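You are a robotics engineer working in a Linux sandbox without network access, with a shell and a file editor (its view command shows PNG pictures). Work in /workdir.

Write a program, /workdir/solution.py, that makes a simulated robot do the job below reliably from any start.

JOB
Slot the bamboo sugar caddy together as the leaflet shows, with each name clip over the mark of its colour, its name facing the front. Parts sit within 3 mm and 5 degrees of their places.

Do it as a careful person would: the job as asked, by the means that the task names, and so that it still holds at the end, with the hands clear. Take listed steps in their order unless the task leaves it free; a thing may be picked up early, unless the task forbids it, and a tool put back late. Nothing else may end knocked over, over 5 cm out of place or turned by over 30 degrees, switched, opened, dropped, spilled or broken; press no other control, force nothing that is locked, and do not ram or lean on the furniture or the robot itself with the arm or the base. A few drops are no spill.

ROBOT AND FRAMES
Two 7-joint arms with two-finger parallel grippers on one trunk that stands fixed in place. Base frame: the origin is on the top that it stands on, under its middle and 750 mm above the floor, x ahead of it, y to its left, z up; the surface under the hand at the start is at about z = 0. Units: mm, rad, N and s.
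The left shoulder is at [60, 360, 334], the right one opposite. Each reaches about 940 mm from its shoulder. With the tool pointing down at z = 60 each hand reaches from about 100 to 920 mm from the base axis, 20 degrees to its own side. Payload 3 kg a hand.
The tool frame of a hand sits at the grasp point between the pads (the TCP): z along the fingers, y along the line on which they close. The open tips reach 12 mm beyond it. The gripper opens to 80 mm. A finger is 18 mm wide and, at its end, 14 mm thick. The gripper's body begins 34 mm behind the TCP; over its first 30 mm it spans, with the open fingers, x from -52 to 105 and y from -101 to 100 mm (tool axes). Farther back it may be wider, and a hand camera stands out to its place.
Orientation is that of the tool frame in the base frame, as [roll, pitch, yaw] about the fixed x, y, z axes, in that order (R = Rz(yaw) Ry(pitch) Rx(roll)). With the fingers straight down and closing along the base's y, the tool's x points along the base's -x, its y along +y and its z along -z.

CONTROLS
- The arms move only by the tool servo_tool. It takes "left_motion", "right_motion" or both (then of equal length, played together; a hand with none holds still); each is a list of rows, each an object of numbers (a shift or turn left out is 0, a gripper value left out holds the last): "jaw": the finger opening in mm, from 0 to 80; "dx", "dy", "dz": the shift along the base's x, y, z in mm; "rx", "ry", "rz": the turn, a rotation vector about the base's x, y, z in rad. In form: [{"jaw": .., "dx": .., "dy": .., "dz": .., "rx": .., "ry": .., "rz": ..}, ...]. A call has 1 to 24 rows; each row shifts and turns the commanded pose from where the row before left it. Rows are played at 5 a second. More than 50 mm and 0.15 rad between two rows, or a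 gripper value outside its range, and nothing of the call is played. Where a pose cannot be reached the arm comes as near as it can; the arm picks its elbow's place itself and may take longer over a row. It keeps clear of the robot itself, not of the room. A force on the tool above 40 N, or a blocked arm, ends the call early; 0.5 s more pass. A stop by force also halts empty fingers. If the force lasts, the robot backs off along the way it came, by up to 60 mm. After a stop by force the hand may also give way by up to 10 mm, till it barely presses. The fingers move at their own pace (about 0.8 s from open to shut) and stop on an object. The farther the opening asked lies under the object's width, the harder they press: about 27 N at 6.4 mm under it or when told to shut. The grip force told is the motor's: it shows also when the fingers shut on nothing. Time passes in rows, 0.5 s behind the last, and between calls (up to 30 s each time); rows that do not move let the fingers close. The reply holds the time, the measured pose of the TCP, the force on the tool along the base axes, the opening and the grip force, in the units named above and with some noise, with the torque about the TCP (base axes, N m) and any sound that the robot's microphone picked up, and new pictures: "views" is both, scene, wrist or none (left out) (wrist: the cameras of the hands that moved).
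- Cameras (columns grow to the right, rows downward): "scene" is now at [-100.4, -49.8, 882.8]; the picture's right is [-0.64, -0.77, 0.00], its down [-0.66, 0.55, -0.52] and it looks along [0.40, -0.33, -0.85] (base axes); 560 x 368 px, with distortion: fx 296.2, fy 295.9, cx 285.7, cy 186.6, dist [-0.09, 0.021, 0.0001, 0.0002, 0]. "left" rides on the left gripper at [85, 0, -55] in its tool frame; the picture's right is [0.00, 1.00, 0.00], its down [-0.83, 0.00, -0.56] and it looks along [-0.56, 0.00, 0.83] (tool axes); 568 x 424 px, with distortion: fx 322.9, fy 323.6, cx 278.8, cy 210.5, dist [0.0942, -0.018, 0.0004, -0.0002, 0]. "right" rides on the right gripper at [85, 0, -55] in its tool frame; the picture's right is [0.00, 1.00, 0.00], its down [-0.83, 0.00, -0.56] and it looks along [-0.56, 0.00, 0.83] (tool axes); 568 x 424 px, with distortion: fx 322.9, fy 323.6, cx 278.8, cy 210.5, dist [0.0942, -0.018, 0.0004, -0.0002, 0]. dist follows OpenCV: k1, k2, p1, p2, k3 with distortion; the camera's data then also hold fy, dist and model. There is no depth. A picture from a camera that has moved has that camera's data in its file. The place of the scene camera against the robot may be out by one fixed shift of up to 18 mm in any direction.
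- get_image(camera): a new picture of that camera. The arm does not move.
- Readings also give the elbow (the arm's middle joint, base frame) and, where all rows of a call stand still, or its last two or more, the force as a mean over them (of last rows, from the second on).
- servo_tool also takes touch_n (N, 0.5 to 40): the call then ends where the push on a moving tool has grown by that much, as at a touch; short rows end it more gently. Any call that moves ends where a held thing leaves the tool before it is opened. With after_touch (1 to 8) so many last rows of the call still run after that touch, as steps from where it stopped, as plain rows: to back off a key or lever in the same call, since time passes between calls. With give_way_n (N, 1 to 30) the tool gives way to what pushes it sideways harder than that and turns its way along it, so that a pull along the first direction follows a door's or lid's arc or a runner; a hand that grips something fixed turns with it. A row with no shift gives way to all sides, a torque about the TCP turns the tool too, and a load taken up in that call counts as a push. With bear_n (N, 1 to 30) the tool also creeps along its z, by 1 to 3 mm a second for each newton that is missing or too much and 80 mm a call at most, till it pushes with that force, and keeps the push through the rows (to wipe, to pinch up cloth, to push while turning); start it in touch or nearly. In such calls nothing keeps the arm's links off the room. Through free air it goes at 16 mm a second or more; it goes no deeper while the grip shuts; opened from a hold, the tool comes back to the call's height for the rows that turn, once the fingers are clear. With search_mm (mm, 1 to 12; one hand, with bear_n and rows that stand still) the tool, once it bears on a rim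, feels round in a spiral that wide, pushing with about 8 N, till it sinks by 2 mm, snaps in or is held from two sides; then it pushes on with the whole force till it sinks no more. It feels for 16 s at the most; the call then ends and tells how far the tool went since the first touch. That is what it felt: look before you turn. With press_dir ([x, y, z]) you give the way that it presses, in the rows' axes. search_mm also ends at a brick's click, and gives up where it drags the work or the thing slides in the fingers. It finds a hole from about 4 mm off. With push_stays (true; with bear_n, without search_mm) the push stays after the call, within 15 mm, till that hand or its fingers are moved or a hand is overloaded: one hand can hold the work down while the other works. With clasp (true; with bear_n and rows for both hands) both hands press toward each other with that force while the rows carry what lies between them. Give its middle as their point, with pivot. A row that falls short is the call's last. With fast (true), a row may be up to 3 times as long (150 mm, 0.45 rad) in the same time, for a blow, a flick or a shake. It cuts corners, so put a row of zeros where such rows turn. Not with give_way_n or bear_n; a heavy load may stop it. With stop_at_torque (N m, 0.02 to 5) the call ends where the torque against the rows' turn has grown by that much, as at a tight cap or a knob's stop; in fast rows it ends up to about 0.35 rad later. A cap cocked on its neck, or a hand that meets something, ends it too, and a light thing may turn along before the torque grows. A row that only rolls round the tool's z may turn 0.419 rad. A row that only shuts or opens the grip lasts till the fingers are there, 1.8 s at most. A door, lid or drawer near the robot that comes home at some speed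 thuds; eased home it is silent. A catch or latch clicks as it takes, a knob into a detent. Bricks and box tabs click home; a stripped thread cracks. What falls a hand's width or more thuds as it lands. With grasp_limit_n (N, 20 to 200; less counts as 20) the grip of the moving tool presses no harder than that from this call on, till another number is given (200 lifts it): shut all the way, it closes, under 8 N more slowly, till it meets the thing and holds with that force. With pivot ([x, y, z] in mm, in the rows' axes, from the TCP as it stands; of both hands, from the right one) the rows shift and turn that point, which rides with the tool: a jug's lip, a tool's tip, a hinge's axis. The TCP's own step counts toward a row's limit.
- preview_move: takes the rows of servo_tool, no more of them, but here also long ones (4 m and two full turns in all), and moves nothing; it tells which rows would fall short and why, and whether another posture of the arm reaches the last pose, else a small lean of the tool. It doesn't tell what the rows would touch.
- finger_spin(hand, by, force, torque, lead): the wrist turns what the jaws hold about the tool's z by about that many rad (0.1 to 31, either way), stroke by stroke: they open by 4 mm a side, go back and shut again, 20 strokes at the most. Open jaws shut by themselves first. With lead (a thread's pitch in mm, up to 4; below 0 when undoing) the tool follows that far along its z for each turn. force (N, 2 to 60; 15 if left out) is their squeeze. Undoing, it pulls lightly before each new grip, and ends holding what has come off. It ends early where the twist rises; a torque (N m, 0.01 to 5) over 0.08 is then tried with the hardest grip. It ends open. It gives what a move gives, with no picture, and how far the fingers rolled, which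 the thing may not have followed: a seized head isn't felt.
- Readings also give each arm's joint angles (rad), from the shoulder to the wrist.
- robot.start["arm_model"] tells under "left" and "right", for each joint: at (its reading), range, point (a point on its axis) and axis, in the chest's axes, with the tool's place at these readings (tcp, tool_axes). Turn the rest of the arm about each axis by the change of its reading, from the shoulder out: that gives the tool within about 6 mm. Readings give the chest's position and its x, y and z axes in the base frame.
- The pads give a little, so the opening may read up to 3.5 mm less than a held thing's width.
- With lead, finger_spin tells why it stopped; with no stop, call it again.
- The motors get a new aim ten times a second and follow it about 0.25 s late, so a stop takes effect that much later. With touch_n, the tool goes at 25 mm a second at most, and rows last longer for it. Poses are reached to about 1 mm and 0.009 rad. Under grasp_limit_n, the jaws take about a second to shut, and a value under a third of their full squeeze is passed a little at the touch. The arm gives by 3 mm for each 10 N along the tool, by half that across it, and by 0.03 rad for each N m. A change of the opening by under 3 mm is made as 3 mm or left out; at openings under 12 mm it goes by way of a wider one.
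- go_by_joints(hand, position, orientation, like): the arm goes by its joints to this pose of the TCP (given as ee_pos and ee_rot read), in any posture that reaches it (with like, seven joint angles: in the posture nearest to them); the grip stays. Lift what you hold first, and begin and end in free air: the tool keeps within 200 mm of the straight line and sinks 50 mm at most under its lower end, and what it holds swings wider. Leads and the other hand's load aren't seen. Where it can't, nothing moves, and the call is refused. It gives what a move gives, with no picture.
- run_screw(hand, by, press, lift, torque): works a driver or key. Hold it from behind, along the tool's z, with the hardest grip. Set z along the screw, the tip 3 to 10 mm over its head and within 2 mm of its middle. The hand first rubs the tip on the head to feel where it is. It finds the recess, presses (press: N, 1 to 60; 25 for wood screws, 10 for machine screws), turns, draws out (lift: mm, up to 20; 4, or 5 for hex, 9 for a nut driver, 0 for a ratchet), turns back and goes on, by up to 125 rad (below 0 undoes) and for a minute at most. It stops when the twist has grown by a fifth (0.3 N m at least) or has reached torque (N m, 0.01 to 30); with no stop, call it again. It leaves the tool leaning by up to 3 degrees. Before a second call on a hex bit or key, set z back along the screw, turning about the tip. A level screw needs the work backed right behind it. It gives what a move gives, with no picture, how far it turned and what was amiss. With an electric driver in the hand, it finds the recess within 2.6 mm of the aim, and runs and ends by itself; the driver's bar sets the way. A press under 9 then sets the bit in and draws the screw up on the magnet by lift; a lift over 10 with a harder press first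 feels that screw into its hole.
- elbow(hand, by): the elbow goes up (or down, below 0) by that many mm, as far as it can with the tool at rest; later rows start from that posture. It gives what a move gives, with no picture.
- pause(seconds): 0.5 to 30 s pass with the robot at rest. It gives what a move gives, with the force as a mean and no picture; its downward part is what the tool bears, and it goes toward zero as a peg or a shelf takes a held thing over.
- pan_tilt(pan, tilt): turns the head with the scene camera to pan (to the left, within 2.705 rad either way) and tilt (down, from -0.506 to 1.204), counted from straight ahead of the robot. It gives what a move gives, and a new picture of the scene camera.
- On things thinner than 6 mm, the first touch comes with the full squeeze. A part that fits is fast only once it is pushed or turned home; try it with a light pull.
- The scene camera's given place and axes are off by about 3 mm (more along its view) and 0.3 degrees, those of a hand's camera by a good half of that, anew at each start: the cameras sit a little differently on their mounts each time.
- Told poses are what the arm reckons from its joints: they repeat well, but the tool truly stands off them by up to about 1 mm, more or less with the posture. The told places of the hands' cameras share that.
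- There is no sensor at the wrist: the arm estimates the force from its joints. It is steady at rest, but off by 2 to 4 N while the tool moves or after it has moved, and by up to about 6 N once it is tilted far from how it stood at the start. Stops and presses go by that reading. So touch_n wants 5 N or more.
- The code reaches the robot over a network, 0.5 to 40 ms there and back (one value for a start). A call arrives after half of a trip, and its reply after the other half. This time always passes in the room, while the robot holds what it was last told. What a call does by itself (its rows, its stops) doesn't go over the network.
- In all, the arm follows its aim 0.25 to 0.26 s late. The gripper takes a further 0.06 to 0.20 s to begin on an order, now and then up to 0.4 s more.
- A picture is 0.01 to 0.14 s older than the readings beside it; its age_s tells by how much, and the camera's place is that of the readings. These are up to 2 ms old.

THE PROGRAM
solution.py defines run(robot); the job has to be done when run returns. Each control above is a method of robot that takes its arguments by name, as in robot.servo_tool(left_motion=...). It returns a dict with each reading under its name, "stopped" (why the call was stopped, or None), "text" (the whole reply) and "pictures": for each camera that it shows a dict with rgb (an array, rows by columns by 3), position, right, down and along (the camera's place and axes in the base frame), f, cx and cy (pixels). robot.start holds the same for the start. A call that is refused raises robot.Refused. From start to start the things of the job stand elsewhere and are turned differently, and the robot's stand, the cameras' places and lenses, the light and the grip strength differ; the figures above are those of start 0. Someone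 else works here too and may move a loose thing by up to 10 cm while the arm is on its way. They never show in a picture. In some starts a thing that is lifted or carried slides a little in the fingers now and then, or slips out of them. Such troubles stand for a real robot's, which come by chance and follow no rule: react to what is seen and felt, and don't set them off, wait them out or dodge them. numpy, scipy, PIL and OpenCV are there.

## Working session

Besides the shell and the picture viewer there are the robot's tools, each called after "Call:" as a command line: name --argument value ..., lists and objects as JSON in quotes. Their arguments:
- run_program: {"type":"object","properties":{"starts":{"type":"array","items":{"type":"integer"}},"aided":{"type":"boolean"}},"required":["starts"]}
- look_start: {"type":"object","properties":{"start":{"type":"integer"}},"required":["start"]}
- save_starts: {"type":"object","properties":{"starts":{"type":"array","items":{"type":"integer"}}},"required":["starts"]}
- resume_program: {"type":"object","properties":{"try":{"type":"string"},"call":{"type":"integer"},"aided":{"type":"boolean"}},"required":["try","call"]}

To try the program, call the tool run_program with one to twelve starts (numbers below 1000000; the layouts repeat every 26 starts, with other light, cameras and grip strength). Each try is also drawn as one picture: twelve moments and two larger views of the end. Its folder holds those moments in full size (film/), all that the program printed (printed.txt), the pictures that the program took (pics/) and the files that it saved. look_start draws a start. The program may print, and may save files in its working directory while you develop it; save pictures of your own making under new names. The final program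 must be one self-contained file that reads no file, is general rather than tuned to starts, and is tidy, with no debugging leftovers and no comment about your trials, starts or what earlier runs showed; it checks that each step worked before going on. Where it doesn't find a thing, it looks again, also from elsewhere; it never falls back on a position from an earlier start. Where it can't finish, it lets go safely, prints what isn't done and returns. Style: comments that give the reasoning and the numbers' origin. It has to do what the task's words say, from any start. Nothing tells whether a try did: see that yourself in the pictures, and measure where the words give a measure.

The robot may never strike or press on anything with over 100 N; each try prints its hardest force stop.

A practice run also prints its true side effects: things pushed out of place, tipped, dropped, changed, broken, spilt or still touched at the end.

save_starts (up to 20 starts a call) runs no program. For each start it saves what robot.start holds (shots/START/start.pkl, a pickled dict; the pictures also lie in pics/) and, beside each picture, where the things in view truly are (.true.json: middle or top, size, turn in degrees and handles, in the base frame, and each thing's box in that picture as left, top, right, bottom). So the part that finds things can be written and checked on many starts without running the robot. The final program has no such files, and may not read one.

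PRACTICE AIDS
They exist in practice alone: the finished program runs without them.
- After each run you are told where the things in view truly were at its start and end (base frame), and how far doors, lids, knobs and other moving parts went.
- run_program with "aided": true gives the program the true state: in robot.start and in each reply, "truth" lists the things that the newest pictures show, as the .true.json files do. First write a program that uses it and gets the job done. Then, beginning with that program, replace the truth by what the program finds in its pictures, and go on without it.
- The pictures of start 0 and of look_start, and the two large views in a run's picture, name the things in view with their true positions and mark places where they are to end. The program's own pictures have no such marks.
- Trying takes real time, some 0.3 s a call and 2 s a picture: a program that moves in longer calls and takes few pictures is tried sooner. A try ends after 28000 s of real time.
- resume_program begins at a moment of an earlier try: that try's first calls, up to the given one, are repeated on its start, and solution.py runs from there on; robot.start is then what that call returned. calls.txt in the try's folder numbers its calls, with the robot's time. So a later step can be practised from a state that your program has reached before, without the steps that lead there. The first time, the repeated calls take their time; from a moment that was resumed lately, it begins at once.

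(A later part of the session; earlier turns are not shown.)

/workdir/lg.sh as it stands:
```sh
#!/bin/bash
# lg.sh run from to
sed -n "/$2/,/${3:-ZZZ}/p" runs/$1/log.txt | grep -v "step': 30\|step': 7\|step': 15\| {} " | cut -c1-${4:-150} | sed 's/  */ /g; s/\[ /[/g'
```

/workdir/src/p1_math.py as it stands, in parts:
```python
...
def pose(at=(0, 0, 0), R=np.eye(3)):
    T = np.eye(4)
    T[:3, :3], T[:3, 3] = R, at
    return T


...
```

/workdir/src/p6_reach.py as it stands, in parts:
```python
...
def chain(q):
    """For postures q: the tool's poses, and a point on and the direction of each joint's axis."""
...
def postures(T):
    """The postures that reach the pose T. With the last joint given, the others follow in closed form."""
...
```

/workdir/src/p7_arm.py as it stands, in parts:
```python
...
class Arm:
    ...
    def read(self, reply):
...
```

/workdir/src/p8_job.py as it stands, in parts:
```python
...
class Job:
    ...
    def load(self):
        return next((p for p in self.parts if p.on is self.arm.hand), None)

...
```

```bash
cd /workdir && cut -c1-230 runs/011_start16/printed.txt | head -8; ./lg.sh 010_start16 "== plan high" "== plan middle" 220;  ./lg.sh 010_start16 "== plan low" "== plan name" 220
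```

```text
[393.1, -487.1, 178.9] [('caddy ba', [392.0, -457.0, 84.0], 92.0, 0, [8.0, 159.0]), ('middle c', [392.0, -458.0, 146.0], 91.0, 0, [108.0, 184.0])]
0 [392.9, -487.2, 177.7] [-1.4, 1.3, 1.8] [-0.16, -0.12, 0.05] None 
1 [392.9, -486.9, 176.2] [-0.8, 1.8, 1.7] [-0.26, -0.11, 0.08] None [('caddy ba', [392.0, -457.0, 84.0], 92.0, 0, [8.0, 159.0]), ('middle c', [392.0, -458.0, 143.0], 91.0, 0, [105.0, 181.0])]
2 [392.9, -486.9, 176.3] [-0.7, 1.7, 1.7] [-0.25, -0.1, 0.08] None 
3 [392.8, -487.1, 175.4] [-0.8, 1.9, 1.6] [-0.24, -0.09, 0.06] None [('caddy ba', [392.0, -457.0, 84.0], 92.0, 0, [8.0, 159.0]), ('middle c', [392.0, -458.0, 142.0], 91.0, 0, [104.0, 180.0])]
4 [392.7, -487.3, 174.2] [-1.0, 1.3, 2.0] [-0.15, -0.12, 0.02] None 
5 [392.8, -487.1, 173.0] [-0.9, 0.9, 1.4] [-0.11, -0.13, 0.08] None [('caddy ba', [392.0, -457.0, 84.0], 92.0, 0, [8.0, 159.0]), ('middle c', [392.0, -458.0, 140.0], 91.0, 0, [102.0, 178.0])]
6 [392.7, -487.3, 171.7] [-1.1, 0.6, 1.2] [-0.12, -0.12, 0.11] None 
== plan high cross wall cost 3.5 fuss 1.4 short 0 [29. 0. 91.] [-0.4 0. -0.9] [-0.9 0. 0.4] -90.0 3.0s
 swing [297.6 -140.5 275.8] [0.65, -0.44, 0.24, 2.64, -0.19, 1.25, -0.66] dq 0.0 rear 15
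 view 24 call 82 t 136.9
 fit wall holder [0.1 0.2 -0.1 -0. 0. 0. ] 0.84/0.71 of 742 [413.6 -165.9 7.9] 1.7 T [-0.6 -1.1 0.1] yaw 92.0 tilt 0
 move [297.7 -140.4 148.9] {'jaw': 21.0} err [-0.7 -0. -0.1] [0.1 0.2 0. ] F [0.2 -0.8 1.1] w 20.7
 view 25 call 84 t 138.8
 fit wall holder [0.1 0.3 0.1 -0. 0. -0. ] 0.80/0.74 of 304 [413.6 -165.6 8. ] 1.7 T [-0.7 -1.4 0. ] yaw 92.0 tilt 0
 fit high cross wall [-0. 0. -0.1 -0. -0. -0. ] 0.76/0.50 of 78 [298.7 -169. 12.9] 91.7 T [-1. -0.3 0.1] yaw 92.0 tilt 0
 move [297.8 -140.1 103.9] {'step': 5, 'touch': 7} err [-1. -0.3 -0.3] [0.1 0.2 0. ] F [-2.1 0.9 1.4] w 20.7
 grip 0 4.8 F [-1.5 0.9 1.4]
 view 26 call 87 t 143.2
 fit high cross wall [0. 0.6 -0. -0. -0. -0.1] 0.84/0.50 of 50 [298.1 -169.1 12.9] 91.6 T [-0.9 0.1 0.1] yaw 92.0 tilt 0
 swing [454.2 -285.7 354.8] [-0.31, -0.28, 0.4, 2.25, 0.21, 1.49, -0.11] dq 0.02 rear 124
 swing [310.1 -488.7 275.8] [-1.25, -0.72, 0.54, 2.76, 0.6, 1.43, 0.45] dq 0.05 rear 62
 view 27 call 93 t 152.8
 fit caddy base [-0.3 0.2 0. -0. 0. 0. ] 0.65/0.61 of 917 [391.9 -457.1 8.8] 1.7 T [0.1 0.1 -0.3] yaw 92.0 tilt 0
 fit high cross wall [0. 0.1 -0. -0. -0. 0.1] 0.91/0.50 of 50 [309. -460.8 185. ] -88.1 T [-0.4 0.1 -0. ] yaw -88.0 tilt 1
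 move [311. -488.2 262.5] {'step': 25} err [-0.4 0. 0.1] [0. 0.2 -0. ] F [-1.1 1.4 -0.6] w 4.8
 view 28 call 95 t 154.2
 fit caddy base [0.1 0.1 -0. -0. 0. -0. ] 0.65/0.61 of 917 [392. -457. 8.8] 1.7 T [0. 0. -0.3] yaw 92.0 tilt 0
 fit high cross wall [0. 0.2 -0. -0. -0. 0.1] 0.90/0.50 of 50 [309.6 -459.2 172. ] -88.2 T [-0.4 -0.6 0. ] yaw -88.0 tilt 0
 move [310.9 -488.2 254.5] {'step': 25} err [-0.5 -0.3 0.2] [0.1 0.1 -0.1] F [-1.9 1.3 -0.3] w 4.8
 move [310.9 -488.2 112.5] {'step': 4, 'touch': 10} err [0.1 -0. 2. ] [0.1 0.1 -0.1] F [-1.3 1.6 1.6] w 4.8
 grip 17.0 16.7 F [-1.1 1.3 0.7]
 view 29 call 101 t 167.3
 fit caddy base [0. -0.2 -0.4 -0. -0. -0.1] 0.69/0.61 of 641 [392. -457.2 8.4] 1.6 T [0. 0.2 0.1] yaw 92.0 tilt 0
 fit high cross wall [0. -0.2 0.3 0.2 -0. 0.2] 0.96/0.50 of 78 [309.9 -459.5 24.7] -88.2 T [-0.5 0.3 -0.7] yaw -88.0 tilt 0
== plan middle cross wall cost 1.7 fuss 0.0 short 0 [-29. 0. 71.] [0. 0. -1.] [-1. 0. 0.] 90.0 3.7s
== plan low cross wall cost 1.1 fuss 0.0 short 0 [29. 0. 46.] [0. 0. -1.] [-1. 0. 0.] 90.0 3.0s
 swing [528. -133.5 229.9] [0.39, 0.05, 0.06, 2.29, -0.0, 0.8, -1.15] dq 0.11 rear 185
 view 36 call 126 t 206.0
 fit wall holder [0.2 -0.4 -0.1 -0. 0. -0. ] 0.88/0.76 of 290 [414.1 -166.3 7.9] 1.7 T [-1.1 -0.7 0.1] yaw 92.0 tilt 0
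 move [528.2 -133.9 103.9] {'jaw': 21.0} err [-0.3 -0.1 0.4] [0.1 -0.2 0.2] F [-0.3 0.4 0.7] w 20.7
 view 37 call 128 t 207.8
 fit wall holder [-0.1 -0.2 0.4 -0. -0. -0.1] 0.86/0.78 of 221 [414. -166.5 8.4] 1.6 T [-1. -0.5 -0.4] yaw 92.0 tilt 0
 fit low cross wall [0.3 -0.2 -0.2 -0.2 -0. -0. ] 0.77/0.50 of 89 [529.1 -162.9 13.2] 91.6 T [-0. 1. -0.2] yaw 92.0 tilt 0
 move [528.1 -134. 59.2] {'step': 5, 'touch': 7} err [-0.5 0.2 -0.4] [-0.1 -0.2 0.1] F [0.2 -0.3 0.6] w 20.7
 grip 0 4.4 F [0.1 -0.4 0.4]
 view 38 call 131 t 212.2
 fit low cross wall [-0. 0.6 -0. -0. -0. 0. ] 0.84/0.00 of 44 [528.6 -162.9 13.2] 91.6 T [-0. 0.5 -0.2] yaw 92.0 tilt 1
 swing [474.2 -427.2 229.9] [-0.14, -0.23, -0.02, 2.62, -0.01, 0.75, -1.75] dq 0.02 rear 127
 view 39 call 136 t 218.9
 fit caddy base [0.3 0. -0. -0. 0. 0.1] 0.46/0.40 of 684 [393.2 -458. 7.9] 1.4 T [-1.2 0.1 0.6] yaw 91.0 tilt 0
 fit low cross wall [-0. -0.1 -0. 0. 0. -0.1] 0.82/0.00 of 44 [474.5 -456.3 184.3] 91.5 T [-0.6 0.6 -0.3] yaw 91.0 tilt 0
 move [474.5 -427.1 131.4] {'step': 25} err [0. -0.5 0.2] [-0.1 -0. -0.1] F [-0.1 0.7 0.1] w 4.4
 view 40 call 138 t 221.0
 fit caddy base [-0.3 0.2 -0.1 0. 0. -0. ] 0.44/0.35 of 336 [392.9 -457.8 7.8] 1.4 T [-0.9 -0.1 0.7] yaw 91.0 tilt 0
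 fit low cross wall [0. 0.1 -0. -0. -0. 0.1] 0.81/0.00 of 44 [475.2 -456.5 86. ] 91.6 T [0.6 0.2 0. ] yaw 91.0 tilt 0
 move [474.3 -426.9 123.3] {'step': 25} err [-0.4 0.1 0.1] [-0.1 -0. -0.3] F [-0.4 -0.1 0.3] w 4.4
 STOP stopped in row 4 (right hand): the force on the tool changed by as much as was asked; the commanded pose now lies on the row's line, as far along as t
 move [474.3 -426.9 66.3] {'step': 4, 'touch': 10} err [0.1 -0.7 51.5] [-0.8 -0. -0.1] F [-0.2 0.7 1.6] w 4.4
 grip 17.0 16.7 F [-0.1 -0.1 3.8]
 view 41 call 143 t 226.8
 fit caddy base [-0.2 0. 0. -0. -0. 0.2] 0.53/0.53 of 597 [392.7 -457.8 7.8] 1.5 T [-0.7 -0.2 0.7] yaw 91.0 tilt 0
 fit low cross wall [0.5 -0.1 0.4 -0. -0. 0. ] 0.95/0.50 of 85 [474.7 -455.1 24.1] 91.6 T [0.1 0.7 -0.1] yaw 91.0 tilt 0
== plan header sign cost 4.7 fuss 1.4 short 0 [0. 0. 44.] [-0.4 0. -0.9] [-0.9 0. 0.4] -90.0 1.9s
 swing [459. -165.2 227.8] [1.09, -0.04, -0.51, 2.38, -0.43, 1.07, -0.76] dq 0.15 rear 149
 view 42 call 147 t 234.0
 fit wall holder [0.2 -0.3 -0.4 0. -0. 0.1] 0.87/0.85 of 359 [413.2 -165.8 8. ] 1.7 T [-0.2 -1.2 0. ] yaw 92.0 tilt 0
 move [458.2 -164.5 102. ] {'jaw': 21.0} err [-0.6 -0.4 -0.4] [0.1 0. 0. ] F [-0.6 0.4 2.5] w 21.4
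 view 43 call 149 t 235.8
 fit wall holder [0. 0.1 0.6 -0. -0. 0. ] 0.79/0.50 of 124 [413.2 -165.7 8.6] 1.7 T [-0.3 -1.2 -0.6] yaw 92.0 tilt 0
 fit header sign [-0. 0. 0.2 -0. 0. 0. ] 0.68/0.50 of 76 [458.2 -164.4 13.8] 91.8 T [-0.6 0.2 -0.8] yaw 92.0 tilt 0
 move [458.1 -164.4 57.8] {'step': 5, 'touch': 7} err [-0. -0. 0.3] [0. -0. 0.] F [-0.6 0.3 1.2] w 21.4
 grip 0 4.8 F [-0.3 0.4 1.2]
 view 44 call 152 t 240.0
 fit header sign [-0. -0.1 -0. 0. -0. 0. ] 0.66/0.50 of 50 [458.2 -164.4 13.8] 91.8 T [-0.6 0.2 -0.8] yaw 92.0 tilt 0
 swing [310.7 -460. 227.8] [-1.25, -0.74, 0.69, 2.86, 0.75, 1.34, 0.42] dq 0.01 rear 83
 view 45 call 157 t 249.5
 fit caddy base [0.3 0.1 0.3 -0. 0. 0. ] 0.47/0.47 of 1021 [393. -457.7 8.1] 1.6 T [-1. -0.3 0.4] yaw 91.0 tilt 0
 fit header sign [0. -0.1 -0. 0. -0. 0. ] 0.67/0.50 of 48 [310.6 -460.1 183.8] -88.3 T [-0.2 -0.6 -0.8] yaw -88.0 tilt 0
 move [311.2 -459.9 215.4] {'step': 25} err [-0.2 -0.1 0.1] [-0. 0.1 -0.1] F [0.5 -0.3 0.1] w 4.8
 view 46 call 159 t 251.0
 fit caddy base [-0.2 -0.2 -0. -0. 0. 0. ] 0.46/0.45 of 985 [392.8 -457.9 8.1] 1.6 T [-0.8 -0.1 0.4] yaw 91.0 tilt 0
 fit header sign [-0. -0.2 -0. 0. -0. -0. ] 0.66/0.50 of 48 [310.6 -459.9 171.2] -88.3 T [-0. -0.5 -1.2] yaw -88.0 tilt 0
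 move [311.3 -460.1 207.4] {'step': 25} err [-0.1 0. 0.1] [-0. 0.1 -0.1] F [0.3 -0.7 1.8] w 4.8
 STOP stopped in row 12 (right hand): the force on the tool changed by as much as was asked; the commanded pose now lies on the row's line, as far along as 
 move [311.3 -460.1 166.4] {'step': 4, 'touch': 10} err [-0.4 -0.3 3.7] [-0. 0.1 -0.1] F [-1.4 0. 3.4] w 4.8
 grip 17.0 16.7 F [-0.8 0.4 2. ]
 view 47 call 164 t 258.4
 fit caddy base [0.2 0.2 0.1 -0. 0. -0. ] 0.49/0.42 of 1088 [393. -457.7 8.1] 1.6 T [-1. -0.3 0.4] yaw 91.0 tilt 0
 fit header sign [-0. -0.2 -0.2 0.1 -0. 0. ] 0.82/0.50 of 80 [310.8 -460. 125. ] -88.4 T [0. -0.7 0. ] yaw -89.0 tilt 0
== plan name clip cost 0.3 fuss 0.0 short 0 [0. 0. 1.] [0. 0. -1.] [1. -0. 0.] 90.0 0.8s
```

```bash
cd /workdir && for r in 010_start0 010_start1 010_start11 010_start16 009_start12; do echo "#### $r"; grep -E "== plan|step': 4|STOP|SOUND|  grip" runs/$r/log.txt | cut -c1-140 | sed 's/  */ /g; s/\[ /[/g' | grep -v "grip 0" | sed 's/stopped in row//; s/(right hand): the force on the tool changed.*//' | tail -n +10; done
```

```text
#### 010_start0
 STOP  7 
 move [274.7 -570.9 88.8] {'step': 4, 'touch': 10} err [0.2 -0.2 2.5] [-0. -0. 0.] F [0.2 0.1 2.8] w 4.9
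 grip 17.0 16.8 F [-0.5 0.4 1.4]
== plan high cross wall cost 12.9 fuss 1.4 short 0 [29. 0. 91.] [-0.4 0. -0.9] [-0.9 0. 0.4] -90.0 2.1s
 STOP  12 
 move [193.5 -540.7 112.6] {'step': 4, 'touch': 10} err [-0. 0.1 102. ] [0. -0.1 0.1] F [-1.2 1.4 3. ] w 4.6
 grip 17.0 16.8 F [-1.2 1.2 2.7]
== plan middle cross wall cost 14.3 fuss 0.6 short 6 [29. 0. 71.] [-0.3 0. -1. ] [-1. 0. 0.3] -90.0 3.3s
#### 010_start1
 STOP  6 
 move [326.2 -522.2 88.3] {'step': 4, 'touch': 10} err [-0. -0.3 2.1] [0. 0.2 0. ] F [1.7 2. 4.4] w 4.6
 grip 17.0 16.5 F [1.9 2.3 3.9]
== plan high cross wall cost 9.1 fuss 1.4 short 0 [29. 0. 91.] [-0.4 0. -0.9] [-0.9 0. 0.4] -90.0 3.3s
 move [243.1 -494.6 112.7] {'step': 4, 'touch': 10} err [-0. 0.2 2. ] [-0. 0. -0.] F [0.9 2.7 1.5] w 4.6
 grip 17.0 16.5 F [0.8 2.7 2.2]
== plan middle cross wall cost 11.4 fuss 0.6 short 6 [29. 0. 71.] [-0.3 0. -1. ] [-1. 0. 0.3] -90.0 4.1s
 STOP  6 
 move [325. -493.2 101. ] {'step': 4, 'touch': 10} err [0.4 -1.1 62.3] [0.2 0.3 0. ] F [1.4 0.8 0.3] w 4.6
 grip 17.0 16.5 F [1.9 1.6 0.2]
== plan low cross wall cost 1.1 fuss 0.0 short 0 [-29. 0. 46.] [0. 0. -1.] [-1. 0. 0.] 90.0 2.5s
 STOP  5 
 move [407.5 -490.8 66.4] {'step': 4, 'touch': 10} err [-0.1 -0.1 48.6] [-0.6 -0. -0.1] F [1.1 1.6 1. ] w 4.3
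 grip 17.0 17.2 F [1.6 1.5 -0.5]
== plan header sign cost 14.3 fuss 1.4 short 0 [0. 0. 44.] [-0.4 0. -0.9] [-0.9 0. 0.4] -90.0 1.9s
 move [243.1 -465. 166.9] {'step': 4, 'touch': 10} err [0.3 -1.2 2.3] [0.2 -0.1 0. ] F [-0.4 -3.7 5.4] w 4.6
 grip 17.0 16.5 F [-0.8 0.3 1.5]
== plan name clip cost 0.7 fuss 0.0 short 0 [0. 0. 1.] [0. 0. -1.] [-1. 0. 0.] 90.0 0.4s
 STOP  6 (right hand): the force on the tool passed its limit at 40 N (the readings are from after the stop); the commanded 
#### 010_start11
 STOP  6 
 move [267. -421.6 87.9] {'step': 4, 'touch': 10} err [0.2 0.4 2.9] [0. 0. 0.1] F [-0.3 -2.8 3. ] w 4.6
 grip 17.0 16.5 F [0.1 -2.5 2.3]
== plan high cross wall cost 1.6 fuss 1.4 short 0 [29. 0. 91.] [-0.4 0. -0.9] [-0.9 0. 0.4] 90.0 2.3s
 move [348.6 -333.3 112.8] {'step': 4, 'touch': 10} err [-0. 0.4 2.4] [-0.2 -0. 0.1] F [-0.6 -1.5 0.2] w 4.6
 grip 17.0 16.5 F [0.2 -1.4 0.3]
== plan middle cross wall cost 6.5 fuss 0.0 short 0 [29. 0. 71.] [0. 0. -1.] [-1. 0. 0.] 90.0 5.1s
 STOP  23 
 move [352.8 -415.2 92.1] {'step': 4, 'touch': 10} err [0.6 0.2 6.3] [0.2 0.5 -0.3] F [0.2 -1.4 -0.2] w 4.3
 grip 17.0 17.3 F [-0.2 -1.4 -0.8]
== plan low cross wall cost 4.6 fuss 0.0 short 0 [-29. 0. 46.] [0. 0. -1.] [-1. 0. 0.] -90.0 4.3s
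 STOP  16 
 move [358.2 -497.1 66.7] {'step': 4, 'touch': 10} err [0.6 -0.8 3.5] [-0.1 -0.4 -0.1] F [-0.6 -1.1 0.1] w 4.3
 grip 17.0 17.3 F [-1.2 -1.2 0. ]
== plan header sign cost 1.8 fuss 1.4 short 0 [0. 0. 44.] [-0.4 0. -0.9] [-0.9 0. 0.4] 90.0 1.8s
 STOP  13 
 move [319.5 -335.1 167. ] {'step': 4, 'touch': 10} err [-0.1 -0.2 2.5] [0.1 0.1 -0.1] F [-0.2 -2.5 -0.6] w 4.6
 grip 17.0 17.6 F [0. -2.5 -0.3]
== plan name clip cost 14.3 fuss 9.6 short 3 [0. -5.1 12.7] [-0. 0.4 -0.9] [-0. 0.9 0.4] 90.0 3.2s
 move [300.2 -506.3 90.1] {'step': 4, 'touch': 10} err [-0.8 -0.2 -0. ] [-0.2 -0.1 0.1] F [0.2 -1.6 0.3] w 38.9
 grip 52.0 51.8 F [0.2 -1.7 0.3]
== plan name clip cost 9.0 fuss 8.0 short 0 [0. 0. 12.7] [0. 0. -1.] [-0. -1. 0.] 90.0 0.9s
 SOUND ['heard: thud']
 STOP stopped (right hand): the held thing left the tool; the commanded pose is now the measured one
#### 010_start16
 STOP  7 
 move [392.4 -515.5 88.1] {'step': 4, 'touch': 10} err [0.7 -0.2 2.1] [0.1 -0. 0.1] F [1.6 0.7 2.3] w 4.8
 grip 17.0 16.7 F [1.1 0.4 1.8]
== plan high cross wall cost 3.5 fuss 1.4 short 0 [29. 0. 91.] [-0.4 0. -0.9] [-0.9 0. 0.4] -90.0 3.0s
 move [310.9 -488.2 112.5] {'step': 4, 'touch': 10} err [0.1 -0. 2. ] [0.1 0.1 -0.1] F [-1.3 1.6 1.6] w 4.8
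 grip 17.0 16.7 F [-1.1 1.3 0.7]
== plan middle cross wall cost 1.7 fuss 0.0 short 0 [-29. 0. 71.] [0. 0. -1.] [-1. 0. 0.] 90.0 3.7s
 STOP  6 
 move [393.1 -486.6 91.8] {'step': 4, 'touch': 10} err [0.1 1.1 74.7] [-0. 0.3 0.1] F [-0.7 0.8 -0.2] w 4.8
 grip 17.0 16.7 F [-0.2 0.5 -0.5]
== plan low cross wall cost 1.1 fuss 0.0 short 0 [29. 0. 46.] [0. 0. -1.] [-1. 0. 0.] 90.0 3.0s
 STOP  4 
 move [474.3 -426.9 66.3] {'step': 4, 'touch': 10} err [0.1 -0.7 51.5] [-0.8 -0. -0.1] F [-0.2 0.7 1.6] w 4.4
 grip 17.0 16.7 F [-0.1 -0.1 3.8]
== plan header sign cost 4.7 fuss 1.4 short 0 [0. 0. 44.] [-0.4 0. -0.9] [-0.9 0. 0.4] -90.0 1.9s
 STOP  12 
 move [311.3 -460.1 166.4] {'step': 4, 'touch': 10} err [-0.4 -0.3 3.7] [-0. 0.1 -0.1] F [-1.4 0. 3.4] w 4.8
 grip 17.0 16.7 F [-0.8 0.4 2. ]
== plan name clip cost 0.3 fuss 0.0 short 0 [0. 0. 1.] [0. 0. -1.] [1. -0. 0.] 90.0 0.8s
 STOP  2 (right hand): the force on the tool passed its limit at 44 N (the readings are from after the stop); the commanded 
#### 009_start12
 move [361.1 -528.6 85.7] {'step': 4, 'touch': 10} err [0.4 -0.2 2.4] [-0.3 0.1 0. ] F [-0.3 1.7 0.4] w 4.8
 grip 17.0 16.8 F [-0.7 1.6 -0.7]
== plan high cross wall cost 5.7 fuss 1.4 short 0 [29. 0. 91.] [-0.4 0. -0.9] [-0.9 0. 0.4] -90.0 2.4s
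 move [279.2 -497.2 109.8] {'step': 4, 'touch': 10} err [0.2 0.3 2.9] [0. -0.2 0. ] F [-1.5 2.1 3.8] w 4.8
 grip 17.0 16.8 F [-0.7 0.2 -0.7]
== plan middle cross wall cost 6.3 fuss 0.0 short 0 [29. 0. 71.] [0. 0. -1.] [-1. 0. 0.] 90.0 4.3s
 STOP  23 
 move [363. -437.9 89.7] {'step': 4, 'touch': 10} err [0.9 -1. 2.9] [0.1 -0.4 -0.1] F [0.9 1.3 -0.9] w 4.5
 grip 17.0 16.5 F [0.6 1.2 -0.9]
== plan low cross wall cost 0.8 fuss 0.0 short 0 [-29. 0. 46.] [0. 0. -1.] [-1. 0. 0.] 90.0 2.6s
 STOP  8 
 move [443.4 -500.4 63.9] {'step': 4, 'touch': 10} err [0.8 -0.7 35.2] [0.5 -0.3 -0.5] F [2.8 -0.5 0.2] w 4.5
 grip 17.0 16.5 F [-0.2 0.9 0.8]
== plan header sign cost 7.8 fuss 1.4 short 0 [0. 0. 44.] [-0.4 0. -0.9] [-0.9 0. 0.4] -90.0 1.7s
 STOP  13 
 move [280.8 -466. 163.7] {'step': 4, 'touch': 10} err [0.4 -0.2 2.5] [-0. 0.2 -0.2] F [-0.4 1.4 -0.6] w 4.5
 grip 17.0 16.5 F [-0.6 1.6 -1. ]
```

```bash
cd /workdir && for r in 010_start0 010_start1 010_start11 010_start16 010_start3 009_start12; do echo "#### $r"; grep -E "fit (fin [123]|.*cross wall|header|name clip)" runs/$r/log.txt | sed 's/  */ /g; s/\[ /[/g' | sed -E 's/ fit (.*) \[[^]]*\] [0-9.\/]+ of [0-9]+ \[[^]]*\] ([-0-9.]+) T (.*) yaw.*tilt/\1 \3 /' | awk '{n=$1" "$2; if(n!=p){printf "\n%s:",n; p=n}; s=$0; sub(/^[^[]*/,"",s); printf " %s |",s}'; echo; done
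```

```text
#### 010_start0

fin 1: [-0.6 -0.4 0.2]  0 | [-0.6 -0.1 0.2]  0 | [0.2 0.2 -0.7]  0 | [-0. -0.3 -0.9]  0 | [-0.3 0.1 0.6]  0 |
fin 2: [-0.3 -0.5 0.3]  0 | [-0.3 -0. 0.3]  0 | [-0.1 0.4 -0.2]  0 | [0.5 0.1 0.1]  0 | [0.9 0. -0.3]  0 |
fin 3: [-0.7 -0.3 -0.1]  0 | [-0.7 -0. -0.1]  0 | [0.1 0.4 -0.6]  0 | [-0.7 0.4 -0.5]  0 | [1.1 0.3 -0.8]  0 |
high cross: [-0.3 -0.7 -0.5]  0 | [-0.3 -0.8 -0.5]  0 | [1.8 0.5 -1.4]  3 | [2. 0.1 -1.7]  3 | [2.5 -1.4 74.9]  20 |
middle cross: [0.2 -0.6 0.2]  0 | [0.2 -0.7 0.2]  0 |
#### 010_start1

fin 1: [0.5 -0.3 0.9]  0 | [0.5 -0.3 0.9]  0 | [0.5 0.1 0.6]  0 | [0.7 -0.6 0.4]  0 | [0.7 -0.1 1.3]  0 |
fin 2: [-0. -0.3 0.7]  0 | [-0. -0.4 0.7]  0 | [0.2 -0. 0.2]  0 | [0.5 0. 0.2]  0 | [0.2 -0.3 0.3]  0 |
fin 3: [0.1 -0.4 0.9]  0 | [0.1 -0.8 0.9]  0 | [0.7 0.2 -0.2]  0 | [0.3 -0.7 0.6]  0 | [1.1 0.2 0.3]  0 |
high cross: [0.3 -0.3 0.6]  0 | [0.3 -0.2 0.6]  0 | [-0.3 -0.2 0.7]  0 | [0.5 0.5 1. ]  0 | [0.1 -0.6 -0.3]  0 |
middle cross: [0.5 -0.4 0.9]  0 | [0.5 -0.6 0.9]  0 | [-0.3 0.2 -0. ]  0 | [-0.9 0.1 0.9]  0 | [2. 0.7 54.9]  12 |
low cross: [-0. -0.6 0.4]  0 | [-0. -0.9 0.4]  0 | [-0.3 -0.2 0.6]  0 | [0.5 -0.3 -0.3]  0 | [0.5 0.2 -0.2]  1 |
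header sign: [-1. -0.3 -0.1]  0 | [-0. 0.2 -0.1]  0 | [-1.1 0. -0. ]  0 | [-1.3 0.2 -0.7]  0 | [-0.5 -0. 0. ]  0 |
name clip: [0.3 -0.4 -0.1]  0 | [0.3 0.3 -0. ]  1 | [0.5 -0.1 -4.5]  0 |
#### 010_start11

fin 1: [0.4 1. 0.2]  0 | [0.4 1.3 0.2]  0 | [0.6 0.2 -0.8]  0 | [0.4 0.1 0. ]  0 | [-0.6 -0.4 0.5]  0 |
fin 2: [-0.5 1.1 0.7]  0 | [-0.5 1.1 0.7]  0 | [-0.1 0.5 0.5]  0 | [-0.2 0.1 0.7]  0 | [-1.6 0.3 0.2]  0 |
fin 3: [0. 1.3 0.4]  0 | [0. 1.4 0.4]  0 | [-0.7 0.9 0.3]  0 | [-0.2 0.7 -0.2]  0 | [-1.2 0.3 0.4]  0 |
high cross: [0.7 0.7 -0. ]  0 | [0.7 1.2 -0. ]  0 | [0.6 0.5 0.4]  0 | [0.7 0.7 0.2]  0 | [-0.6 1.4 -0.3]  0 |
middle cross: [0.1 1.1 0.5]  0 | [0.1 1.1 0.5]  0 | [-0.2 1.3 0.4]  0 | [-0.3 1.2 -0.2]  0 | [0.5 1.6 -0.1]  0 |
low cross: [1.6 0.8 0.4]  0 | [1.6 1.2 0.4]  0 | [0.7 -0.5 -1.5]  2 | [0.2 -0.7 -1.2]  2 | [0.7 -0.7 -0.3]  0 |
header sign: [1.2 1. -0.2]  0 | [0.1 0.2 -0.2]  0 | [0.6 1. -0.6]  0 | [0.3 1.5 -0.1]  0 | [0.1 1.2 -0.6]  0 |
name clip: [1.2 0.3 -0.4]  0 | [0.2 -0.1 -0.4]  0 | [-0.6 0.8 -1. ]  0 | [-0.2 1.3 -0.4]  0 | [-0. 0.9 -0.7]  0 | [0.8 0.7 0.2]  0 | [0.8 0. 0.2]  0 |
#### 010_start16

fin 1: [-0.5 -0.2 0.5]  0 | [-0.5 -0.1 0.5]  0 | [-0. -0.1 -0.4]  0 | [-0.7 -0.7 0.2]  0 | [-0.6 -0.4 0.6]  0 |
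fin 2: [0.2 -0.2 0.8]  0 | [0.2 -0.2 0.8]  0 | [0.3 -0.5 -0.1]  0 | [-0.3 -0.4 -0.1]  0 | [0.1 0.1 0.3]  0 |
fin 3: [-0.6 0.1 0.5]  0 | [-0.6 -0.3 0.5]  0 | [-0.2 0. 0. ]  0 | [-0.4 0.2 0.1]  0 | [0.3 -0.5 -0.1]  0 |
high cross: [-1. -0.3 0.1]  0 | [-0.9 0.1 0.1]  0 | [-0.4 0.1 -0. ]  1 | [-0.4 -0.6 0. ]  0 | [-0.5 0.3 -0.7]  0 |
middle cross: [-0.9 1. 0.5]  0 | [-0.9 0.9 0.5]  0 | [-0.8 0.3 -0.3]  0 | [-0.3 -0. 0. ]  0 | [2.1 -0.2 56.6]  10 |
low cross: [-0. 1. -0.2]  0 | [-0. 0.5 -0.2]  1 | [-0.6 0.6 -0.3]  0 | [0.6 0.2 0. ]  0 | [0.1 0.7 -0.1]  0 |
header sign: [-0.6 0.2 -0.8]  0 | [-0.6 0.2 -0.8]  0 | [-0.2 -0.6 -0.8]  0 | [-0. -0.5 -1.2]  0 | [0. -0.7 0. ]  0 |
name clip: [-0.5 0.6 -0.2]  0 | [0.4 -0. -1.2]  0 | [-0.8 -0.4 -0.9]  0 | [0.5 -0.1 -0.7]  4 |
#### 010_start3

fin 1: [-0. 0.1 0.4]  0 | [-0. 0.7 0.4]  0 | [0.1 0. -0.1]  0 | [0.4 -0.1 0.1]  0 | [0.1 -0.1 0.5]  0 |
fin 2: [-0.4 -0. 0.6]  0 | [-1.4 -0. 0.6]  0 | [-0.3 -0.1 -0.1]  0 | [-0.5 0.3 0. ]  0 | [-1.4 -0.7 -0.2]  0 |
fin 3: [-1. 0.1 0.5]  0 | [-1. -0.4 0.5]  0 | [-0.1 0.3 -0.2]  0 | [-0.8 0.2 0. ]  0 | [-0.8 0.5 -0.2]  0 |
#### 009_start12

fit fin: [-0.7 0. -0.2 -0.2 -0. -0.1] 0.89 of 106 [366.2 -675. 23.2] -1.9 TRUE-est [-0.2 0.9 3.3] yaw 178.0 tilt 0 | [0.3 0.1 -0.9 -0.1 0. -0. ] 0.80 of 42 [366.5 -674.9 22.3] -2.0 TRUE-est [-0.6 0.7 4.2] yaw 178.0 tilt 0 | [0.2 0. -0.1 -0.1 0.8 0.1] 0.89 of 40 [364.6 -412.7 191.6] -1.8 TRUE-est [-1.2 0.4 3.9] yaw 178.0 tilt 0 | [0.1 -0.3 -0.2 -0.2 0.3 0.1] 0.90 of 45 [365.4 -412.1 44.3] -1.8 TRUE-est [-1.6 -0.1 4.2] yaw 178.0 tilt 1 | [-0.2 0.3 -1.4 -0. 0.2 0. ] 0.83 of 100 [365.9 -410.9 18. ] -1.9 TRUE-est [-2.2 -0.2 6.5] yaw 178.0 tilt 0 | [0.2 0. -0.1 -0.2 -0. -0.1] 0.86 of 105 [364.9 -740.2 23.2] -1.9 TRUE-est [-0.9 1. 3.3] yaw 178.0 tilt 0 | [0.3 -0.5 -0.7 -0.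 -0.5 -0.1] 0.83 of 40 [365.2 -740.8 22.5] -2.0 TRUE-est [-0.8 0.5 4. ] yaw 178.0 tilt 0 | [-0.5 -0.1 0.2 -0.1 0.8 0.2] 0.90 of 40 [363.8 -468.8 191.4] -1.7 TRUE-est [-1.2 0.6 3.1] yaw 178.0 tilt 0 | [-0.4 0.1 -0.1 -0. 0.2 -0.1] 0.84 of 40 [363.4 -469. 44.2] -1.8 TRUE-est [-1.6 -0.1 3.3] yaw 178.0 tilt 0 | [0.9 0.4 -0.8 -0. -1.4 0. ] 0.79 of 106 [364.8 -469.1 19.8] -1.9 TRUE-est [-0.9 0. 4.7] yaw 178.0 tilt 0 | [-0.1 0.1 -0. -0.2 -0. -0.1] 0.86 of 106 [362.5 -805.4 23.4] -2.0 TRUE-est [-0.5 1.3 3.1] yaw 178.0 tilt 0 | [1.5 -0.6 -0.1 -0. -0.3 -0.2] 0.79 of 45 [363.9 -806.1 23.3] -2.2 TRUE-est [-1.7 0.8 3.2] yaw 178.0 tilt 0 | [-0.6 0.1 -0.2 -0.1 0.5 -0. ] 0.80 of 46 [363.1 -527.6 192.6] -2.0 TRUE-est [-2.3 0.3 2.9] yaw 178.0 tilt 0 | [-0.9 -0.3 -0.1 -0.1 0.3 0.1] 0.76 of 45 [360.5 -528. 44.8] -2.0 TRUE-est [-1.9 0.9 3.7] yaw 178.0 tilt 0 | [-0.3 0.5 3.1 -0.1 2. -0.1] 0.71 of 93 [362.4 -527.7 23.3] -1.6 TRUE-est [-4.1 0.8 1.1] yaw 178.0 tilt 0 |
fit high: [-0. -0.1 -0.2 -0.1 0. 0. ] 0.87 of 85 [287.7 -176.6 9.7] 88.1 TRUE-est [-0.4 0.5 3.3] yaw 88.0 tilt 0 | [-0. -0.8 -1.3 0.1 -0.1 -0. ] 0.87 of 42 [288.5 -176.6 8.4] 88.1 TRUE-est [-0.3 0.4 4.6] yaw 88.0 tilt 0 | [-0.1 0.2 1.4 -0.5 -0.6 0.1] 0.94 of 61 [281.7 -468.2 180.3] -91.5 TRUE-est [1.3 -0.2 2.7] yaw -91.0 tilt 0 | [0. -0.4 -0.2 -0.1 -0.3 0.1] 0.95 of 56 [280.7 -467.5 168.8] -92.2 TRUE-est [0.8 0.1 3.2] yaw -92.0 tilt 1 | [-0. 0.2 -0.7 -0. 0.2 -0.1] 0.97 of 74 [280.9 -467.1 21.4] -92.1 TRUE-est [-0. 0. 2.6] yaw -92.0 tilt 1 |
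fit middle: [0.2 0.1 -0.1 -0.1 -0. -0. ] 0.83 of 83 [367.8 -178.4 10.1] 88.1 TRUE-est [-0.6 0.7 3.4] yaw 88.0 tilt 0 | [-0.1 -0.7 0.2 -0. -0.2 0. ] 0.70 of 41 [368.5 -178.5 10.3] 88.1 TRUE-est [-0.3 1.3 3.2] yaw 88.0 tilt 0 | [-0.2 -0.9 0.1 -0.5 -0.6 -0.1] 0.80 of 53 [363.1 -471. 182.1] 87.9 TRUE-est [0.4 0.7 2.4] yaw 88.0 tilt 0 | [-0.1 -0.7 0.7 -0.3 -0.3 0. ] 0.79 of 55 [362.4 -469.1 115.2] 88.3 TRUE-est [0.5 1.2 2.3] yaw 88.0 tilt 1 | [-0.8 0.1 0.1 -0. 0.1 -0. ] 0.98 of 83 [363.3 -470.3 21.9] 88.3 TRUE-est [1.5 1.2 2.6] yaw 88.0 tilt 1 |
fit low: [-0. -0.1 -0.1 -0.2 -0. 0. ] 0.89 of 111 [518.3 -185.1 10.5] 88.1 TRUE-est [1.1 1.2 2.5] yaw 88.0 tilt 0 | [-0.3 -0.2 -0.4 -0.1 -0.1 0. ] 0.86 of 49 [518.5 -185.4 10.1] 88.1 TRUE-est [1.4 1.4 2.9] yaw 88.0 tilt 0 | [-0.2 -0.2 0.7 -0.2 0.4 0. ] 0.72 of 49 [445.9 -470.9 182.7] 88.2 TRUE-est [1.7 0.8 2.4] yaw 88.0 tilt 0 | [-0.2 -0.3 0.4 -0.2 -0.1 0. ] 0.73 of 49 [444.9 -473.4 84.2] 88.3 TRUE-est [2.3 1. 1.8] yaw 88.0 tilt 1 | [-0.1 -0.3 -4. 0. 0.1 0.3] 0.45 of 106 [445.8 -471.1 50.1] 88.0 TRUE-est [0.1 0.8 -26.1] yaw 89.0 tilt 0 |
fit header: [-0. 0.2 -0.1 -0.1 -0. -0. ] 0.85 of 76 [448. -182.3 10.2] 88.1 TRUE-est [0.2 0.9 2.8] yaw 88.0 tilt 0 | [0. -0.5 3.6 0. 2.1 0.1] 0.76 of 44 [448.5 -182.3 13.7] 88.2 TRUE-est [-0.7 1.5 -0.8] yaw 88.0 tilt 0 | [-0. 0.7 -3.4 -0. -1.1 -0.2] 0.76 of 45 [282.1 -465.2 181.9] -91.8 TRUE-est [0.2 -0.2 3.2] yaw -92.0 tilt 0 | [0. -0. -0.5 0. 0.3 0.1] 0.78 of 44 [281.4 -467.4 167.5] -91.2 TRUE-est [-0.5 -0.4 3.5] yaw -91.0 tilt 1 | [0. 0.2 0.3 -0. 0. -0.1] 0.81 of 76 [282.1 -467.3 121.8] -91.3 TRUE-est [-0.4 -1. 3.2] yaw -91.0 tilt 0 |
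```

```bash
cd /workdir && cat > t_watch.py <<'E'
exec(open('replay.py').read())
M=np.diag([1.,-1,1,1])
def cam_pose(eye,target,roll,off=0):
    a=np.array(target,float)-eye; a/=norm(a)
    bearing=math.atan2(a[1],a[0]); dip=-math.asin(a[2])
    R=rot(2,bearing)@rot(1,dip)@rot(0,math.radians(roll))@rot(1,math.radians(off-EYE_DIP))@DOWN
    return pose(np.array(eye,float)-R@EYE,R)
for eye in [(800,-60,380),(780,-100,380),(760,-140,400),(740,-100,330),(700,-250,330),(660,-200,330),(700,-300,330)]:
    res=[]
    for roll in range(-180,180,15):
      for off in (0,15,):
        T=cam_pose(np.array(eye),(330,-460,140),roll,off); Q=postures(M@T@M)
        if len(Q):
            spare=np.minimum(Q-RANGES[:,0],RANGES[:,1]-Q).min(1); el=chain(Q)[1][:,3]
            c=-np.minimum(spare,0.5)+0.001*np.maximum(0,450-el[:,2])+0.05*np.abs(Q[:,2]); i=c.argmin()
            res.append((c[i],roll,off,T[:3,3],Q[i],el[i]*(1,-1,1),chain(Q)[1][i,5]*(1,-1,1)))
    res.sort(key=lambda r:r[0]); print(eye,len(res),sorted(set(r[1] for r in res)))
    for r in res[:3]: print('   ',round(r[0],2),*r[1:])
E
python3 t_watch.py; python3 - <<'E'
import pickle
for s in (0,1,5,11):
    d=pickle.load(open(f'/workdir/shots/{s}/start.pkl','rb')); print(d['left_ee_pos'],d['left_joint angles'])
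E
```

```text
(800, -60, 380) 14 [30, 45, 60, 75, 90, 105, 120, 135]
    -0.5 60 15 [ 719.2  -113.15  350.04] [ 0.52  0.63 -0.01  1.33  1.07  0.88 -3.11] [279.93 234.77 540.42] [617.58  46.12 472.11]
    -0.5 30 15 [ 721.07 -118.16  354.73] [ 0.51  0.81  0.03  0.91  0.51  1.2  -2.32] [308.46 218.48 491.81] [646.91  20.61 515.47]
    -0.5 45 15 [ 719.83 -115.48  352.69] [ 0.49  0.68  0.04  1.2   0.73  0.96 -2.68] [289.38 232.63 528.49] [626.74  34.92 491.64]
(780, -100, 380) 14 [30, 45, 60, 75, 90, 105, 120, 135]
    -0.5 60 0 [ 685.61 -132.01  362.22] [ 0.48  0.71  0.01  1.15  1.    1.21 -3.05] [297.45 234.04 519.5 ] [642.23  48.32 489.47]
    -0.5 45 0 [ 687.07 -138.83  369.72] [ 0.51  0.79 -0.01  0.95  0.84  1.32 -2.68] [306.95 221.71 496.95] [650.41  31.75 511.68]
    -0.5 30 15 [ 699.83 -155.34  352.41] [ 0.56  0.83  0.04  0.89  0.48  1.18 -2.29] [302.09 202.88 486.86] [628.04 -14.73 512.63]
(760, -140, 400) 14 [30, 45, 60, 75, 90, 105, 120, 135]
    -0.5 45 15 [ 678.4  -188.62  364.96] [ 0.67  0.7  -0.04  1.13  0.69  0.94 -2.62] [272.01 197.3  521.74] [587.9  -35.29 502.41]
    -0.5 45 0 [ 666.36 -175.11  384.22] [ 0.55  0.81  0.04  0.88  0.74  1.3  -2.62] [302.37 207.93 491.45] [630.66  -4.78 526.72]
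    -0.5 60 15 [ 678.1  -186.13  362.4 ] [ 0.67  0.65 -0.05  1.27  1.    0.82 -3.05] [263.88 204.28 536.1 ] [579.49 -23.17 482.04]
(740, -100, 330) 19 [15, 30, 45, 60, 75, 90, 105, 120, 135, 150]
    -0.5 30 15 [ 661.35 -159.92  308.24] [ 0.62  0.68  0.01  1.25  0.6   0.98 -2.35] [273.77 206.95 527.76] [588.47 -20.6  469.09]
    -0.5 45 15 [ 660.01 -157.31  306.18] [ 0.61  0.6   0.02  1.43  0.86  0.78 -2.74] [261.64 216.41 547.04] [567.64  -8.9  447.72]
    -0.5 15 15 [ 663.2  -162.71  309.54] [ 0.59  0.86  0.05  0.89  0.4   1.3  -2.02] [300.35 192.52 478.39] [618.48 -37.47 490.95]
(700, -250, 330) 12 [45, 60, 75, 90, 105, 120, 135]
    -0.5 60 15 [ 612.04 -286.25  295.37] [ 0.77  0.81  0.02  1.17  1.02  0.77 -3.08] [264.41 160.21 491.99] [ 537.18 -112.11  416.46]
    -0.5 45 15 [ 612.11 -288.72  297.96] [ 0.76  0.87  0.05  1.02  0.67  0.88 -2.62] [270.96 155.09 476.02] [ 544.96 -123.27  434.75]
    -0.5 60 0 [ 602.16 -266.47  309.85] [ 0.74  0.88 -0.07  0.99  1.05  1.18 -3.05] [282.8  165.51 472.56] [584.95 -83.16 439.06]
(660, -200, 330) 20 [15, 30, 45, 60, 75, 90, 105, 120, 135, 150]
    -0.5 45 15 [ 579.06 -251.41  297.51] [ 0.81  0.61  0.01  1.45  0.76  0.63 -2.62] [231.26 178.38 544.59] [487.27 -98.35 434.41]
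    -0.5 45 0 [ 567.06 -237.92  316.81] [ 0.72  0.62  0.03  1.36  0.87  0.97 -2.71] [247.   191.55 542.13] [527.7  -71.51 462.94]
    -0.5 15 15 [ 581.72 -257.15  300.75] [ 0.78  0.86  0.03  0.92  0.31  1.21 -1.9 ] [265.21 151.33 478.95] [ 537.09 -132.09  482.3 ]
(700, -300, 330) 5 [60, 75, 90, 105]
    -0.48 60 15 [ 609.31 -326.26  293.44] [ 0.76  1.01  0.07  0.83  0.86  0.9  -2.99] [281.11 140.67 432.33] [ 553.37 -141.43  408.77]
    -0.42 75 15 [ 610.06 -324.44  290.45] [ 0.34  1.17  0.91  0.99  0.27  0.67 -3.14] [330.34 194.37 412.41] [ 563.01 -119.1   369.28]
    -0.23 75 0 [ 603.5  -300.45  299.39] [ 0.45  1.35  1.03  0.49  0.05  1.22 -3.05] [314.32 156.89 361.  ] [615.21 -94.09 388.11]
[588.2, -56.6, 299.0] [0.597, 0.41, 0.086, 1.59, -0.038, 1.141, 0.689]
[557.7, -45.7, 266.0] [0.73, 0.342, -0.051, 1.782, 0.021, 1.018, 0.67]
[557.6, -49.9, 307.5] [0.623, 0.314, 0.075, 1.714, -0.026, 1.115, 0.705]
[582.8, -23.2, 324.3] [0.565, 0.312, 0.077, 1.672, -0.026, 1.159, 0.649]
```

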